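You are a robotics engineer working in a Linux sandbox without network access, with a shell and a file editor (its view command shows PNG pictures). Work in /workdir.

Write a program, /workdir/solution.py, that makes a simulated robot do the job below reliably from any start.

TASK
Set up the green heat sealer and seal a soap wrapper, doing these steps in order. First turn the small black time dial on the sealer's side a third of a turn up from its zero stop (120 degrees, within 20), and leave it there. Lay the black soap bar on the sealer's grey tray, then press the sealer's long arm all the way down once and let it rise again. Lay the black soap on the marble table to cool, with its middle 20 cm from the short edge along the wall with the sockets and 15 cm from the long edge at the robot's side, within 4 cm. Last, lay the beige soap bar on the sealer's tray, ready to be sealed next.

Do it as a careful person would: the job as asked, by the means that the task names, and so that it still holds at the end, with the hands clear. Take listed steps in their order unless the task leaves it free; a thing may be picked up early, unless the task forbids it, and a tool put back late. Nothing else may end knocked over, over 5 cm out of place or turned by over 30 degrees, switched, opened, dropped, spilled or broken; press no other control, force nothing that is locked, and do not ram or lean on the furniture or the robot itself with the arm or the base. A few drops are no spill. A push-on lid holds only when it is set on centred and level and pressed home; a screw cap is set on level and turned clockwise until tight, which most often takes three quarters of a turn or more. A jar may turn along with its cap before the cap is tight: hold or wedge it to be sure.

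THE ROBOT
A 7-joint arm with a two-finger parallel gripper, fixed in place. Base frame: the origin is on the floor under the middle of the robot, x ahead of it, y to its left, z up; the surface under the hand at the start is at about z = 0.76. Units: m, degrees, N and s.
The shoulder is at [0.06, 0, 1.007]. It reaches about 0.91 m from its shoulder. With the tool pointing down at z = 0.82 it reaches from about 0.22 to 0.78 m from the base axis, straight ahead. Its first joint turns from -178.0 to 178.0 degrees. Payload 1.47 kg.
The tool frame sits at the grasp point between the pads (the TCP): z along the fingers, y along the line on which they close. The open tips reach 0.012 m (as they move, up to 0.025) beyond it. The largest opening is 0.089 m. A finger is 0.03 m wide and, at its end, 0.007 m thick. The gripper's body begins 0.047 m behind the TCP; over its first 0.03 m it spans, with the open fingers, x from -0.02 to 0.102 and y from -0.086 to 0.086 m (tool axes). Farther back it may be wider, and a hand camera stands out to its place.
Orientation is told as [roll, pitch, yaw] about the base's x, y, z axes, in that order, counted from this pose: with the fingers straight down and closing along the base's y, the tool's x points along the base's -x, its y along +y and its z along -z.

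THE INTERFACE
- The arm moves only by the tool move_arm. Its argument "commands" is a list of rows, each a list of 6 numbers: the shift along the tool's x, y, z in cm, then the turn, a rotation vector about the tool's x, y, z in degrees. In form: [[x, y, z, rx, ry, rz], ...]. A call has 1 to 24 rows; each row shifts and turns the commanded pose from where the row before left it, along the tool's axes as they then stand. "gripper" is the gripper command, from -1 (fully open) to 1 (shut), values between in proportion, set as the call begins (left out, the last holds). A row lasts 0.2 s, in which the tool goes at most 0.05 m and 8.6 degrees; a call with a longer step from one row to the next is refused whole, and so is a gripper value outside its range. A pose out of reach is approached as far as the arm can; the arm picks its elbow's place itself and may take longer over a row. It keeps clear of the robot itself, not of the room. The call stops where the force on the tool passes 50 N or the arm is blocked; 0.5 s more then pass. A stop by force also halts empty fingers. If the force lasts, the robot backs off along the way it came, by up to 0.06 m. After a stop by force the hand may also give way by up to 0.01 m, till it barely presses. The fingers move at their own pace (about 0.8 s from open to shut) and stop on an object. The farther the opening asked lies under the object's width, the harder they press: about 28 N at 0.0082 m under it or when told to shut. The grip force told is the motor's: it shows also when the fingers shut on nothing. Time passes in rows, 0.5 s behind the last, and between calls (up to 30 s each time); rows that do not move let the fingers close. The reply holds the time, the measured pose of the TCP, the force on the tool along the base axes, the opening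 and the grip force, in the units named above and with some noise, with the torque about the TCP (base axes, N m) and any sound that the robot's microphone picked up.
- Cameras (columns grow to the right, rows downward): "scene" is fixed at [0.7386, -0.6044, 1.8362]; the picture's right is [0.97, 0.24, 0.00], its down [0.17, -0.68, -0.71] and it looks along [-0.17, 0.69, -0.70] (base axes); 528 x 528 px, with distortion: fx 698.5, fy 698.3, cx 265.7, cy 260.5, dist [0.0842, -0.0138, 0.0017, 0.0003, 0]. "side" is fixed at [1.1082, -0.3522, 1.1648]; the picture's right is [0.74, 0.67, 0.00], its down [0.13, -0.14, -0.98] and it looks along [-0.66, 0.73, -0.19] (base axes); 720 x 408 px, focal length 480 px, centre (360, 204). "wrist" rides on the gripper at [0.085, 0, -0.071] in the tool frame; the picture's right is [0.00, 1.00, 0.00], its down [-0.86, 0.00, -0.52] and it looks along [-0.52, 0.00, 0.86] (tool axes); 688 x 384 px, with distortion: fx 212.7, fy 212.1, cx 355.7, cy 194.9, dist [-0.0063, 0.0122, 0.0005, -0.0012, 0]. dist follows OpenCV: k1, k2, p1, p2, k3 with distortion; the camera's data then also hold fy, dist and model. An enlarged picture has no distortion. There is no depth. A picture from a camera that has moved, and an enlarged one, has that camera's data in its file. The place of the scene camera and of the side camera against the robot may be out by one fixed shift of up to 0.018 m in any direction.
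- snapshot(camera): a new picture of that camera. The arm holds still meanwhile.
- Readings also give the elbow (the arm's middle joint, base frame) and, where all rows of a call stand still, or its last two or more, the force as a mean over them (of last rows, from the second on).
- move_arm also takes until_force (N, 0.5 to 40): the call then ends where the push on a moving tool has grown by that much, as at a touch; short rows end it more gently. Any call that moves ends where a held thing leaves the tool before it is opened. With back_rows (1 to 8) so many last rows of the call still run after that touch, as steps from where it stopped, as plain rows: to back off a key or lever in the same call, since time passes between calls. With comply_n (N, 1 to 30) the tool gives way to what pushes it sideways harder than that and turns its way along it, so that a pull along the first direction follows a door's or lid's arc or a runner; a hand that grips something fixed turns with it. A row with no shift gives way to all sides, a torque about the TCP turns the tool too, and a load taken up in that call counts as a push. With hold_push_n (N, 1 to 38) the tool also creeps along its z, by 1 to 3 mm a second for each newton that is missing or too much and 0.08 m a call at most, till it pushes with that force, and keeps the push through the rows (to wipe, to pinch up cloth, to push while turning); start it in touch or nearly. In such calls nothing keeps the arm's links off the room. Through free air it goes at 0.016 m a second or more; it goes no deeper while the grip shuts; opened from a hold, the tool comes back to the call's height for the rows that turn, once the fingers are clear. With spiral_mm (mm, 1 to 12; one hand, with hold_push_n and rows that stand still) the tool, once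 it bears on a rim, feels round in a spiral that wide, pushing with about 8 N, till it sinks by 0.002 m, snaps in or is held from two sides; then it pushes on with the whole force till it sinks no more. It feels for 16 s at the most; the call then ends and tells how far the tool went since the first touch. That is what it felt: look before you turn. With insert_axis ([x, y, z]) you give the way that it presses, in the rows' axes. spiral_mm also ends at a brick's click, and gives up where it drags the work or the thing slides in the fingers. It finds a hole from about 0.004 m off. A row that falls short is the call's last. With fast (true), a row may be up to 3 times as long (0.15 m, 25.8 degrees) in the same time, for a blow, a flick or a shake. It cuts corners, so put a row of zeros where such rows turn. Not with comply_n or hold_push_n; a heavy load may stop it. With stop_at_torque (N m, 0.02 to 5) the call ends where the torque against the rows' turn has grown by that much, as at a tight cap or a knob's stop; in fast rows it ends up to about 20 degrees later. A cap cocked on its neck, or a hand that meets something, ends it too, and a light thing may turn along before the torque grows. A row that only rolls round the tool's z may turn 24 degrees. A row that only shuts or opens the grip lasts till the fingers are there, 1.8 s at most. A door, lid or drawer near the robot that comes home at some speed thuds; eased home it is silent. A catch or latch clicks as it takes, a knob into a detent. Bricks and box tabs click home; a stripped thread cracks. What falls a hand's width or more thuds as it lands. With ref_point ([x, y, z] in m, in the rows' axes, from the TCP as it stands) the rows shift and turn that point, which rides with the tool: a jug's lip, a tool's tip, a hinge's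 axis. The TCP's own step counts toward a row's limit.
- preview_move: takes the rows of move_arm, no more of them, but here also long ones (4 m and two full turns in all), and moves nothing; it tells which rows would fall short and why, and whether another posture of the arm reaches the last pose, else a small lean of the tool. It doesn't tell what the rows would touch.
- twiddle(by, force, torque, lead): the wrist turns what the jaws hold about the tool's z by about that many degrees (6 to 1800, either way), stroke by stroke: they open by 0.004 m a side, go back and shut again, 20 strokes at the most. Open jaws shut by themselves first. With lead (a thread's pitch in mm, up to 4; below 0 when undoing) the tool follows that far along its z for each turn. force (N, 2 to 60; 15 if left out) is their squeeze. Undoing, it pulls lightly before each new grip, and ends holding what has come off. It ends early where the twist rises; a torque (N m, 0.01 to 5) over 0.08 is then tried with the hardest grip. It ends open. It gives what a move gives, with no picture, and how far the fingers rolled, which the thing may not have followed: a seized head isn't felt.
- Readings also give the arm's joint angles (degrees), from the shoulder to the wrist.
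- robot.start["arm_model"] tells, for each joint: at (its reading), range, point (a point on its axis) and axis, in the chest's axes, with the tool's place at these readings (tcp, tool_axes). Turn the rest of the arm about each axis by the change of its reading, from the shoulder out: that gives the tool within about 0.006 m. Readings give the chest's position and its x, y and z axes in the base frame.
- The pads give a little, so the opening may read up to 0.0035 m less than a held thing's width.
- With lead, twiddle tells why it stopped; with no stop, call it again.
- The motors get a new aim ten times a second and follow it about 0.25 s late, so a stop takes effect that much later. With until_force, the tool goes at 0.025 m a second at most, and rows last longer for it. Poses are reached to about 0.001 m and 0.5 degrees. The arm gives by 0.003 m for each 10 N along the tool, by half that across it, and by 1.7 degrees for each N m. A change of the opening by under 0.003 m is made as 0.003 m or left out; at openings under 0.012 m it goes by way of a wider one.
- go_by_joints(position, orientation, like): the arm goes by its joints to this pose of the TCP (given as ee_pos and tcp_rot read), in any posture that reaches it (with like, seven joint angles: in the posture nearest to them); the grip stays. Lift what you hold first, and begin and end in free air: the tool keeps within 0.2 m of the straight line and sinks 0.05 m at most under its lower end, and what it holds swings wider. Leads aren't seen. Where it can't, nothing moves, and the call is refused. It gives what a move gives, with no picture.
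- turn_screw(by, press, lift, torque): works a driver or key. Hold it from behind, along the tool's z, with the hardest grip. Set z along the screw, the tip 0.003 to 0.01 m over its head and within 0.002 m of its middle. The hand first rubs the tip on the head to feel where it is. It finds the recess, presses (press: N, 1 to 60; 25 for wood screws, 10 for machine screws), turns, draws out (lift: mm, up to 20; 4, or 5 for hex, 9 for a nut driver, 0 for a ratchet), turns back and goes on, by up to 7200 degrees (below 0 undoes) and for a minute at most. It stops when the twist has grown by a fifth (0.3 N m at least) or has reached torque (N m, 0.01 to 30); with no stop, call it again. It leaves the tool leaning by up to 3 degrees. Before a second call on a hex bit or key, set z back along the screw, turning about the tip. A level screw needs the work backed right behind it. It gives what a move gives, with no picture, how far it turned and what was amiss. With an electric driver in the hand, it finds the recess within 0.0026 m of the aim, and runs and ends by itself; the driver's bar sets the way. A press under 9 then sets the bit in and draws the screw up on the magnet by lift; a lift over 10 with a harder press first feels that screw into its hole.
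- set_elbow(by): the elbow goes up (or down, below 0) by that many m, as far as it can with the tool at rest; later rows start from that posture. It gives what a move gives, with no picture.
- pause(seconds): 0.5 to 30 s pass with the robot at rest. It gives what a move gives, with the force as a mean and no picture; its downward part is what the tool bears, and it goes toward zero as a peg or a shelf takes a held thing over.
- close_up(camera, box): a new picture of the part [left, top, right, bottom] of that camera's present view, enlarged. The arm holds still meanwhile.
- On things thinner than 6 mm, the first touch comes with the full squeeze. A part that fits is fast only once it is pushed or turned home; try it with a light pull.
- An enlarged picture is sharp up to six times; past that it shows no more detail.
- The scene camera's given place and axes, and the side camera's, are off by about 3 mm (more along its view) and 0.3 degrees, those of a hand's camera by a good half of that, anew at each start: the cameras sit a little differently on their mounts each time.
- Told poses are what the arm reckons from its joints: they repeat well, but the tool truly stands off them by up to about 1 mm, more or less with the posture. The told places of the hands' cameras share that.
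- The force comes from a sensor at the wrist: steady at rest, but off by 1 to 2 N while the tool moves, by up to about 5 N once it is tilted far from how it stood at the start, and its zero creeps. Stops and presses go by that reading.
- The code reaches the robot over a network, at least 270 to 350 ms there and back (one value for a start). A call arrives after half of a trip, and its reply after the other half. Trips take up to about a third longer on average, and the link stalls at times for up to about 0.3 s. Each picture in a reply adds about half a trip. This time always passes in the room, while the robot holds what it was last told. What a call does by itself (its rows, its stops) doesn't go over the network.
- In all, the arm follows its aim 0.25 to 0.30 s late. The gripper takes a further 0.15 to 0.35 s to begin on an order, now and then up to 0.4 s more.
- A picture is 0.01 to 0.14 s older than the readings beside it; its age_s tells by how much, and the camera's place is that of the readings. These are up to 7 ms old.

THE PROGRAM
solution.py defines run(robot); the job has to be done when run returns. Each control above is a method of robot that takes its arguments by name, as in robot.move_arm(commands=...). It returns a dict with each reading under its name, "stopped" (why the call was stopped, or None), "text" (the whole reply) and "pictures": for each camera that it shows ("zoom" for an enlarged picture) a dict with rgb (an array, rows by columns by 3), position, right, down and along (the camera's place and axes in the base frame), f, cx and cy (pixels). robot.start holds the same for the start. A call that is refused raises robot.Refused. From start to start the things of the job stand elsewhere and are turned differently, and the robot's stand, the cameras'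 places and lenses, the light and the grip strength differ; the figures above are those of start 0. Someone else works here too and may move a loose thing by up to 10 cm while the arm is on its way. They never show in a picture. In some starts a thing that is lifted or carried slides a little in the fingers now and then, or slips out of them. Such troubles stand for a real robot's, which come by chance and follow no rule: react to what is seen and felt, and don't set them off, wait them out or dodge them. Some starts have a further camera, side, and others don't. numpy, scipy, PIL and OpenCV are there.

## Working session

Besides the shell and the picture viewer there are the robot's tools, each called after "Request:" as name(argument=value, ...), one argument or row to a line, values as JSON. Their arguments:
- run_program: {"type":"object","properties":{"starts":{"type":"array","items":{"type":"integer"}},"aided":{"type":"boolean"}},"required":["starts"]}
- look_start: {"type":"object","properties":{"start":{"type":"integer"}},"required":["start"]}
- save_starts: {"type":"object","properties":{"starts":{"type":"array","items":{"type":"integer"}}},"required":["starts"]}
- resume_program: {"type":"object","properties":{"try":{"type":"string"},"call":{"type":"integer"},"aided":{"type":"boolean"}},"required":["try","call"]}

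Start 0 reads:
t: 0.0
ee_pos: [0.3333, 0.2346, 1.185]
tcp_rot: [0.0, 0.0, 0.0]
ft_force: [0.0, 0.0, 0.0]
moment: [0.0, 0.0, 0.0]
grip_width: 0.0888
grip_force: 0.1
joint angles: [42.9, -18.2, -1.7, 99.2, -0.5, 99.0, -138.8]
elbow: [0.0299, -0.03, 1.3021]
chest position: [-0.0001, 0.0001, 1.007]
chest axes: [[1.0, -0.0002, 0.0], [0.0002, 1.0, 0.0], [0.0, 0.0, 1.0]]
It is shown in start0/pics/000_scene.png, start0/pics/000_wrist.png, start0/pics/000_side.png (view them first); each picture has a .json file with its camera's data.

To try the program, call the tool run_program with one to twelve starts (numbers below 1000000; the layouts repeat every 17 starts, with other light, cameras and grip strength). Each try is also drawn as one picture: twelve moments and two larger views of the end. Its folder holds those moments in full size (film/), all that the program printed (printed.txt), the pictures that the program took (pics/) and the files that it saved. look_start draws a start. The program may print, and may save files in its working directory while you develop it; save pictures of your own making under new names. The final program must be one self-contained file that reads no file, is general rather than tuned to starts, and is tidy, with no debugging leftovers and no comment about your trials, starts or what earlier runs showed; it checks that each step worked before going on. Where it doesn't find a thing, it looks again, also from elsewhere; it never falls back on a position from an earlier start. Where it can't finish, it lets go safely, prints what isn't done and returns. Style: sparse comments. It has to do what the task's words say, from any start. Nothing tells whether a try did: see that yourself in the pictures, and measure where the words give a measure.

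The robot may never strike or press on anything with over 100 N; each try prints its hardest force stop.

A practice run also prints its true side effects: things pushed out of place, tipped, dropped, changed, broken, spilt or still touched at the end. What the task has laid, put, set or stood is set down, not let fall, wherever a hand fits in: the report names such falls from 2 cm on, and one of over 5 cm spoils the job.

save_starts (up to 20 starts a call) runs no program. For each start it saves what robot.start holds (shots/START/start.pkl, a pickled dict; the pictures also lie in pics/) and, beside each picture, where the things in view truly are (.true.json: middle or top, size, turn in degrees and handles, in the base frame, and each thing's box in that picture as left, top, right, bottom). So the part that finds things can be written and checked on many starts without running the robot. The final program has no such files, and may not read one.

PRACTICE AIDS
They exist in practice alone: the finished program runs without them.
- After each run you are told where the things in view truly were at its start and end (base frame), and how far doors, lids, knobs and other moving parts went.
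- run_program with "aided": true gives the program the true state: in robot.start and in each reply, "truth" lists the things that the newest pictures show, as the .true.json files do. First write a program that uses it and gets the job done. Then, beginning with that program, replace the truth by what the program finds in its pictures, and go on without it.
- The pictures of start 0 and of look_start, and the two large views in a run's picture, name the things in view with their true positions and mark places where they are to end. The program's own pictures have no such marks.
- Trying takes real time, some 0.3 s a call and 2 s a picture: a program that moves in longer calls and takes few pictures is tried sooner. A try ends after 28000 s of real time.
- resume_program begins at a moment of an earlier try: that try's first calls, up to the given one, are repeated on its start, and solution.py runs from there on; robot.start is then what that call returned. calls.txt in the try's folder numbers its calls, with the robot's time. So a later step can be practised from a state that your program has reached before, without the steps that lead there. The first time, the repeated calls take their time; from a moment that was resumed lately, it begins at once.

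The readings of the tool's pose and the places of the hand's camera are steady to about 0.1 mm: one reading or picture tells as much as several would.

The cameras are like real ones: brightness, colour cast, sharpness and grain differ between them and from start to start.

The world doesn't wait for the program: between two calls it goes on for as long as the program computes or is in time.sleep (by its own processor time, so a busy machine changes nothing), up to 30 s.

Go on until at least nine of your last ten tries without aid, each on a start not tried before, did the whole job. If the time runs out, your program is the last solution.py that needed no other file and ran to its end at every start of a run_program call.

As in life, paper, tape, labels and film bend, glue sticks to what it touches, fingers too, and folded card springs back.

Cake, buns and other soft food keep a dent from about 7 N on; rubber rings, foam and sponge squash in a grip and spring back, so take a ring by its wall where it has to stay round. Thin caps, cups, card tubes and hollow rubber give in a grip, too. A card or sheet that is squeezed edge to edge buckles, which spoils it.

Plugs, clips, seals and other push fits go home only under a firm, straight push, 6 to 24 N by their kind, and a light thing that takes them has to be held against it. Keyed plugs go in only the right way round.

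```bash
cd /workdir; ls -laR . | head -50; cat start0/pics/*.json; nproc; free -g; python3 -V; pip list 2>/dev/null
```

```text
.:
total 16
drwxr-xr-x  4 agent agent 4096 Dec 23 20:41 .
drwxr-xr-x 22 root  root  4096 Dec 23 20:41 ..
drwxr-xr-x  2 agent agent 4096 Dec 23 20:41 pics
drwxr-xr-x  3 agent agent 4096 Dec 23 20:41 start0

./pics:
total 8
drwxr-xr-x 2 agent agent 4096 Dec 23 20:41 .
drwxr-xr-x 4 agent agent 4096 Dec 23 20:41 ..

./start0:
total 12
drwxr-xr-x 3 agent agent 4096 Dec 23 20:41 .
drwxr-xr-x 4 agent agent 4096 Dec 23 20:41 ..
drwxr-xr-x 2 agent agent 4096 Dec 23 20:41 pics

./start0/pics:
total 976
drwxr-xr-x 2 agent agent   4096 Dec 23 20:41 .
drwxr-xr-x 3 agent agent   4096 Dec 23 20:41 ..
-rw-r--r-- 1 agent agent    276 Jan  1  1970 000_scene.json
-rw-r--r-- 1 agent agent 329237 Jan  1  1970 000_scene.png
-rw-r--r-- 1 agent agent    198 Jan  1  1970 000_side.json
-rw-r--r-- 1 agent agent 325639 Jan  1  1970 000_side.png
-rw-r--r-- 1 agent agent    272 Jan  1  1970 000_wrist.json
-rw-r--r-- 1 agent agent 316081 Jan  1  1970 000_wrist.png
{"position": [0.7386, -0.6044, 1.8362], "right": [0.9715, 0.2369, 0.0], "down": [0.1658, -0.6797, -0.7145], "along": [-0.1693, 0.6941, -0.6997], "f": 698.5, "cx": 265.7, "cy": 260.5, "fy": 698.3, "dist": [0.0842, -0.0138, 0.0017, 0.0003, 0], "model": "radial", "age_s": 0.026}{"position": [1.1082, -0.3522, 1.1648], "right": [0.7444, 0.6678, 0.0], "down": [0.1291, -0.1439, -0.9811], "along": [-0.6551, 0.7303, -0.1934], "f": 480.1, "cx": 360.0, "cy": 204.0, "age_s": 0.048}{"position": [0.2487, 0.2348, 1.2553], "right": [0.0015, 1.0, 0.0013], "down": [0.8552, -0.002, 0.5182], "along": [0.5182, 0.0003, -0.8552], "f": 212.7, "cx": 355.7, "cy": 194.9, "fy": 212.1, "dist": [-0.0063, 0.0122, 0.0005, -0.0012, 0], "model": "radial",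 "age_s": 0.03}2
               total        used        free      shared  buff/cache   available
Mem:               3           0           3           0           0           3
Swap:              0           0           0
Python 3.13.15
```

View /workdir/start0/pics/000_scene.png

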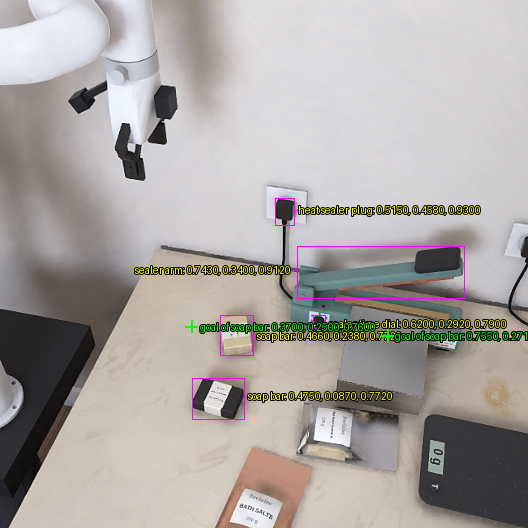

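View /workdir/start0/pics/000_wrist.png

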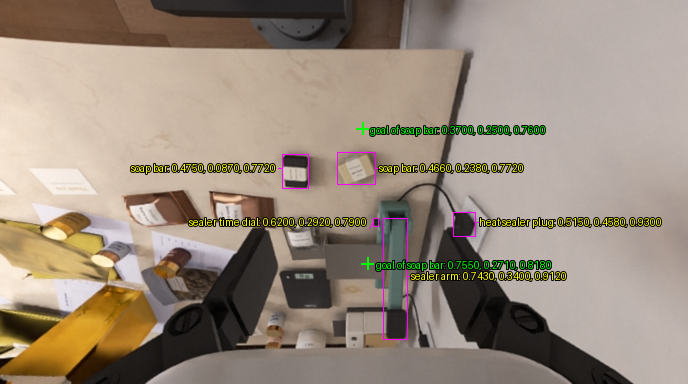

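View /workdir/start0/pics/000_side.png

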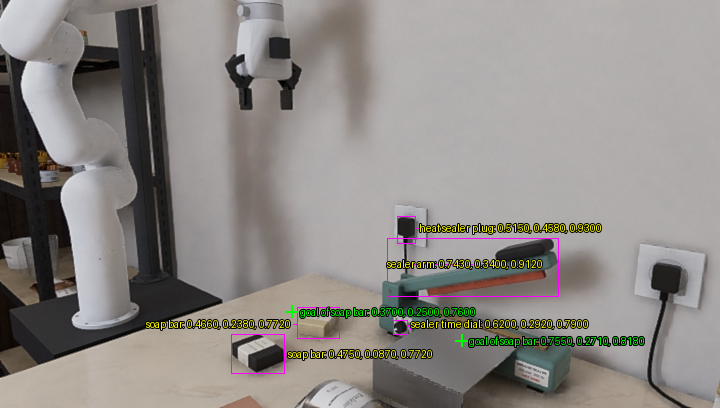

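Request:
save_starts(
  starts=[0,1,2,3,4,5,6,7,8,9,10,11,12,13,14,15,16],
)

```text
shots/0: start.pkl, pics/000_scene.true.json, pics/000_wrist.true.json, pics/000_side.true.json
shots/1: start.pkl, pics/000_scene.true.json, pics/000_wrist.true.json, pics/000_side.true.json
shots/2: start.pkl, pics/000_scene.true.json, pics/000_wrist.true.json, pics/000_side.true.json
shots/3: start.pkl, pics/000_scene.true.json, pics/000_wrist.true.json, pics/000_side.true.json
shots/4: start.pkl, pics/000_scene.true.json, pics/000_wrist.true.json, pics/000_side.true.json
shots/5: start.pkl, pics/000_scene.true.json, pics/000_wrist.true.json, pics/000_side.true.json
shots/6: start.pkl, pics/000_scene.true.json, pics/000_wrist.true.json, pics/000_side.true.json
shots/7: start.pkl, pics/000_scene.true.json, pics/000_wrist.true.json, pics/000_side.true.json
shots/8: start.pkl, pics/000_scene.true.json, pics/000_wrist.true.json, pics/000_side.true.json
shots/9: start.pkl, pics/000_scene.true.json, pics/000_wrist.true.json, pics/000_side.true.json
shots/10: start.pkl, pics/000_scene.true.json, pics/000_wrist.true.json, pics/000_side.true.json
shots/11: start.pkl, pics/000_scene.true.json, pics/000_wrist.true.json, pics/000_side.true.json
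shots/12: start.pkl, pics/000_scene.true.json, pics/000_wrist.true.json, pics/000_side.true.json
shots/13: start.pkl, pics/000_scene.true.json, pics/000_wrist.true.json, pics/000_side.true.json
shots/14: start.pkl, pics/000_scene.true.json, pics/000_wrist.true.json, pics/000_side.true.json
shots/15: start.pkl, pics/000_scene.true.json, pics/000_wrist.true.json, pics/000_side.true.json
shots/16: start.pkl, pics/000_scene.true.json, pics/000_wrist.true.json, pics/000_side.true.json
```

```bash
cd /workdir; find . -type f | head -40; python3 -c "
import numpy, scipy, cv2, PIL; print(numpy.__version__, scipy.__version__, cv2.__version__, PIL.__version__)"; python3 -c "import matplotlib"; python3 -c "import torch"; python3 -c "import sklearn"; which gcc g++ cc
```

```text
./shots/3/start.pkl
./shots/3/pics/000_wrist.true.json
./shots/3/pics/000_scene.png
./shots/3/pics/000_side.true.json
./shots/3/pics/000_wrist.json
./shots/3/pics/000_scene.json
./shots/3/pics/000_scene.true.json
./shots/3/pics/000_wrist.png
./shots/3/pics/000_side.json
./shots/3/pics/000_side.png
./shots/8/start.pkl
./shots/8/pics/000_wrist.true.json
./shots/8/pics/000_scene.png
./shots/8/pics/000_side.true.json
./shots/8/pics/000_wrist.json
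./shots/8/pics/000_scene.json
./shots/8/pics/000_scene.true.json
./shots/8/pics/000_wrist.png
./shots/8/pics/000_side.json
./shots/8/pics/000_side.png
./shots/5/start.pkl
./shots/5/pics/000_wrist.true.json
./shots/5/pics/000_scene.png
./shots/5/pics/000_side.true.json
./shots/5/pics/000_wrist.json
./shots/5/pics/000_scene.json
./shots/5/pics/000_scene.true.json
./shots/5/pics/000_wrist.png
./shots/5/pics/000_side.json
./shots/5/pics/000_side.png
./shots/9/start.pkl
./shots/9/pics/000_wrist.true.json
./shots/9/pics/000_scene.png
./shots/9/pics/000_side.true.json
./shots/9/pics/000_wrist.json
./shots/9/pics/000_scene.json
./shots/9/pics/000_scene.true.json
./shots/9/pics/000_wrist.png
./shots/9/pics/000_side.json
./shots/9/pics/000_side.png
2.3.5 1.16.1 4.12.0 12.3.0Traceback (most recent call last):
  File "<string>", line 1, in <module>
    import matplotlib
ModuleNotFoundError: No module named 'matplotlib'
Traceback (most recent call last):
  File "<string>", line 1, in <module>
    import torch
ModuleNotFoundError: No module named 'torch'
Traceback (most recent call last):
  File "<string>", line 1, in <module>
    import sklearn
ModuleNotFoundError: No module named 'sklearn'
which: no gcc in (/usr/local/sbin:/usr/local/bin:/usr/sbin:/usr/bin:/sbin:/bin)
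which: no g++ in (/usr/local/sbin:/usr/local/bin:/usr/sbin:/usr/bin:/sbin:/bin)
which: no cc in (/usr/local/sbin:/usr/local/bin:/usr/sbin:/usr/bin:/sbin:/bin)
```

```bash
cd /workdir; cat shots/0/pics/000_scene.true.json; echo; cat shots/0/pics/000_wrist.true.json; echo; python3 -c "
import pickle
d=pickle.load(open('shots/0/start.pkl','rb'))
for k,v in d.items():
    if k=='pictures':
        for n,p in v.items(): print(n,{a:(b.shape if a=='rgb' else b) for a,b in p.items()})
    else: print(k,':',v)
"
```

```text
{"time_s": 0.0, "things": [{"name": "sealer time dial", "centre": [0.62, 0.292, 0.79], "handles": [[0.62, 0.29, 0.79]], "moves": "turns", "axis": [0.0, 1.0, 0.0], "pivot": [0.62, 0.3, 0.79], "now": 0.0, "shut_open": [0.0, 240.0], "box": [313, 315, 325, 328]}, {"name": "soap bar", "centre": [0.475, 0.087, 0.772], "size": [0.08, 0.055, 0.024], "yaw": 175.0, "tilt": 0, "foot_top_z": [0.76, 0.784], "box": [192, 378, 244, 419]}, {"name": "sealer tray", "top": [0.755, 0.271, 0.818], "size": [0.124, 0.18], "yaw": 0.0}, {"name": "sealer arm", "centre": [0.743, 0.34, 0.912], "handles": [[0.815, 0.34, 0.971]], "moves": "turns", "axis": [0.0, -1.0, 0.0], "pivot": [0.585, 0.34, 0.845], "now": 22.0, "shut_open": [22.0, 0.0], "box": [297, 246, 464, 298]}, {"name": "marble table", "top": [0.8, -0.515, 0.76], "size": [1.89, 1.12], "yaw": -90.0}, {"name": "soap bar", "centre": [0.466, 0.238, 0.772], "size": [0.08, 0.055, 0.024], "yaw": 113.0, "tilt": 0, "foot_top_z": [0.76, 0.784], "box": [220, 315, 253, 355]}, {"name": "heat sealer plug", "centre": [0.515, 0.458, 0.93], "size": [0.036, 0.04, 0.043], "yaw": 0.0, "tilt": 90, "foot_top_z": [0.91, 0.95], "box": [275, 198, 294, 225]}]}
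{"time_s": 0.0, "things": [{"name": "sealer time dial", "centre": [0.62, 0.292, 0.79], "handles": [[0.62, 0.29, 0.79]], "moves": "turns", "axis": [0.0, 1.0, 0.0], "pivot": [0.62, 0.3, 0.79], "now": 0.0, "shut_open": [0.0, 240.0], "box": [373, 218, 378, 226]}, {"name": "soap bar", "centre": [0.475, 0.087, 0.772], "size": [0.08, 0.055, 0.024], "yaw": 175.0, "tilt": 0, "foot_top_z": [0.76, 0.784], "box": [282, 154, 308, 188]}, {"name": "sealer tray", "top": [0.755, 0.271, 0.818], "size": [0.124, 0.18], "yaw": 0.0}, {"name": "sealer arm", "centre": [0.743, 0.34, 0.912], "handles": [[0.815, 0.34, 0.971]], "moves": "turns", "axis": [0.0, -1.0, 0.0], "pivot": [0.585, 0.34, 0.845], "now": 22.0, "shut_open": [22.0, 0.0], "box": [383, 218, 407, 339]}, {"name": "marble table", "top": [0.8, -0.515, 0.76], "size": [1.89, 1.12], "yaw": -90.0}, {"name": "soap bar", "centre": [0.466, 0.238, 0.772], "size": [0.08, 0.055, 0.024], "yaw": 113.0, "tilt": 0, "foot_top_z": [0.76, 0.784], "box": [337, 152, 375, 184]}, {"name": "heat sealer plug", "centre": [0.515, 0.458, 0.93], "size": [0.036, 0.04, 0.043], "yaw": 0.0, "tilt": 90, "foot_top_z": [0.91, 0.95], "box": [453, 212, 475, 236]}]}
stopped : None
text : t: 0.0
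ee_pos: [0.3333, 0.2346, 1.185]
tcp_rot: [0.0, 0.0, 0.0]
ft_force: [0.0, 0.0, 0.0]
moment: [0.0, 0.0, 0.0]
grip_width: 0.0888
grip_force: 0.1
joint angles: [42.9, -18.2, -1.7, 99.2, -0.5, 99.0, -138.8]
elbow: [0.0299, -0.03, 1.3021]
chest position: [-0.0001, 0.0001, 1.007]
chest axes: [[1.0, -0.0002, 0.0], [0.0002, 1.0, 0.0], [0.0, 0.0, 1.0]]
t : 0.0
ee_pos : [0.3333, 0.2346, 1.185]
tcp_rot : [0.0, 0.0, 0.0]
ft_force : [0.0, 0.0, 0.0]
moment : [0.0, 0.0, 0.0]
grip_width : 0.0888
grip_force : 0.1
joint angles : [42.9, -18.2, -1.7, 99.2, -0.5, 99.0, -138.8]
elbow : [0.0299, -0.03, 1.3021]
chest position : [-0.0001, 0.0001, 1.007]
chest axes : [[1.0, -0.0002, 0.0], [0.0002, 1.0, 0.0], [0.0, 0.0, 1.0]]
scene {'position': array([ 0.7386, -0.6044,  1.8362]), 'right': array([0.9715, 0.2369, 0.    ]), 'down': array([ 0.1658, -0.6797, -0.7145]), 'along': array([-0.1693,  0.6941, -0.6997]), 'f': 698.5, 'cx': 265.7, 'cy': 260.5, 'fy': 698.3, 'dist': array([ 0.0842, -0.0138,  0.0017,  0.0003,  0.    ]), 'model': 'radial', 'age_s': 0.026, 'rgb': (528, 528, 3)}
wrist {'position': array([0.2487, 0.2348, 1.2553]), 'right': array([0.0015, 1.    , 0.0013]), 'down': array([ 0.8552, -0.002 ,  0.5182]), 'along': array([ 5.182e-01,  3.000e-04, -8.552e-01]), 'f': 212.7, 'cx': 355.7, 'cy': 194.9, 'fy': 212.1, 'dist': array([-0.0063,  0.0122,  0.0005, -0.0012,  0.    ]), 'model': 'radial', 'age_s': 0.03, 'rgb': (384, 688, 3)}
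side {'position': array([ 1.1082, -0.3522,  1.1648]), 'right': array([0.7444, 0.6678, 0.    ]), 'down': array([ 0.1291, -0.1439, -0.9811]), 'along': array([-0.6551,  0.7303, -0.1934]), 'f': 480.1, 'cx': 360.0, 'cy': 204.0, 'age_s': 0.048, 'rgb': (408, 720, 3)}
arm_model : {'at': [42.88, -18.25, -1.69, 99.23, -0.53, 98.99, -138.79], 'range': [[-175.0, 175.0], [-116.0, 118.0], [-175.0, 175.0], [-3.0, 181.0], [-175.0, 175.0], [-95.0, 178.0], [-175.0, 175.0]], 'point': [[0.06, 0.0, 0.0], [0.06, 0.0, 0.0], [-0.0072, -0.0624, 0.2783], [0.0303, -0.0296, 0.2947], [0.2762, 0.1846, 0.4249], [0.2762, 0.1846, 0.4249], [0.3334, 0.2347, 0.3279]], 'axis': [[0.0, 0.0, 1.0], [-0.6804, 0.7328, 0.0], [-0.2295, -0.2131, 0.9497], [-0.6597, 0.7515, 0.0092], [0.7432, 0.6505, 0.1567], [-0.6586, 0.7525, 0.0002], [0.0002, 0.0003, -1.0]], 'slides': [False, False, False, False, False, False, False], 'tcp': [0.3335, 0.2347, 0.1781], 'tool_axes': [[-1.0, 0.0003, -0.0002], [0.0003, 1.0, 0.0003], [0.0002, 0.0003, -1.0]]}
```

```bash
cd /workdir; mkdir -p dev; cat > dev/mont.py <<'E'
import cv2, numpy as np, sys
def mont(files, out, cols, scale=1.0, labels=None):
    ims=[cv2.imread(f) if isinstance(f,str) else f for f in files]
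    ims=[cv2.resize(i,None,fx=scale,fy=scale,interpolation=cv2.INTER_AREA if scale<1 else cv2.INTER_CUBIC) for i in ims]
    h=max(i.shape[0] for i in ims); w=max(i.shape[1] for i in ims)
    rows=(len(ims)+cols-1)//cols
    M=np.zeros((rows*h,cols*w,3),np.uint8)
    for k,i in enumerate(ims):
        r,c=divmod(k,cols); M[r*h:r*h+i.shape[0],c*w:c*w+i.shape[1]]=i
        cv2.putText(M,str(labels[k] if labels else k),(c*w+4,r*h+18),0,0.6,(0,0,255),2)
    cv2.imwrite(out,M)
if __name__=='__main__':
    mont(sys.argv[4:],sys.argv[1],int(sys.argv[2]),float(sys.argv[3]))
E
python3 - <<'E'
import sys; sys.path.insert(0,'dev')
from mont import mont
mont([f'shots/{i}/pics/000_scene.png' for i in range(9)],'dev/m1.png',3,1.0)
mont([f'shots/{i}/pics/000_scene.png' for i in range(9,17)],'dev/m2.png',3,1.0,list(range(9,17)))
mont([f'shots/{i}/pics/000_wrist.png' for i in range(17)],'dev/m3.png',3,0.8)
E
```

```text
(no output)
```

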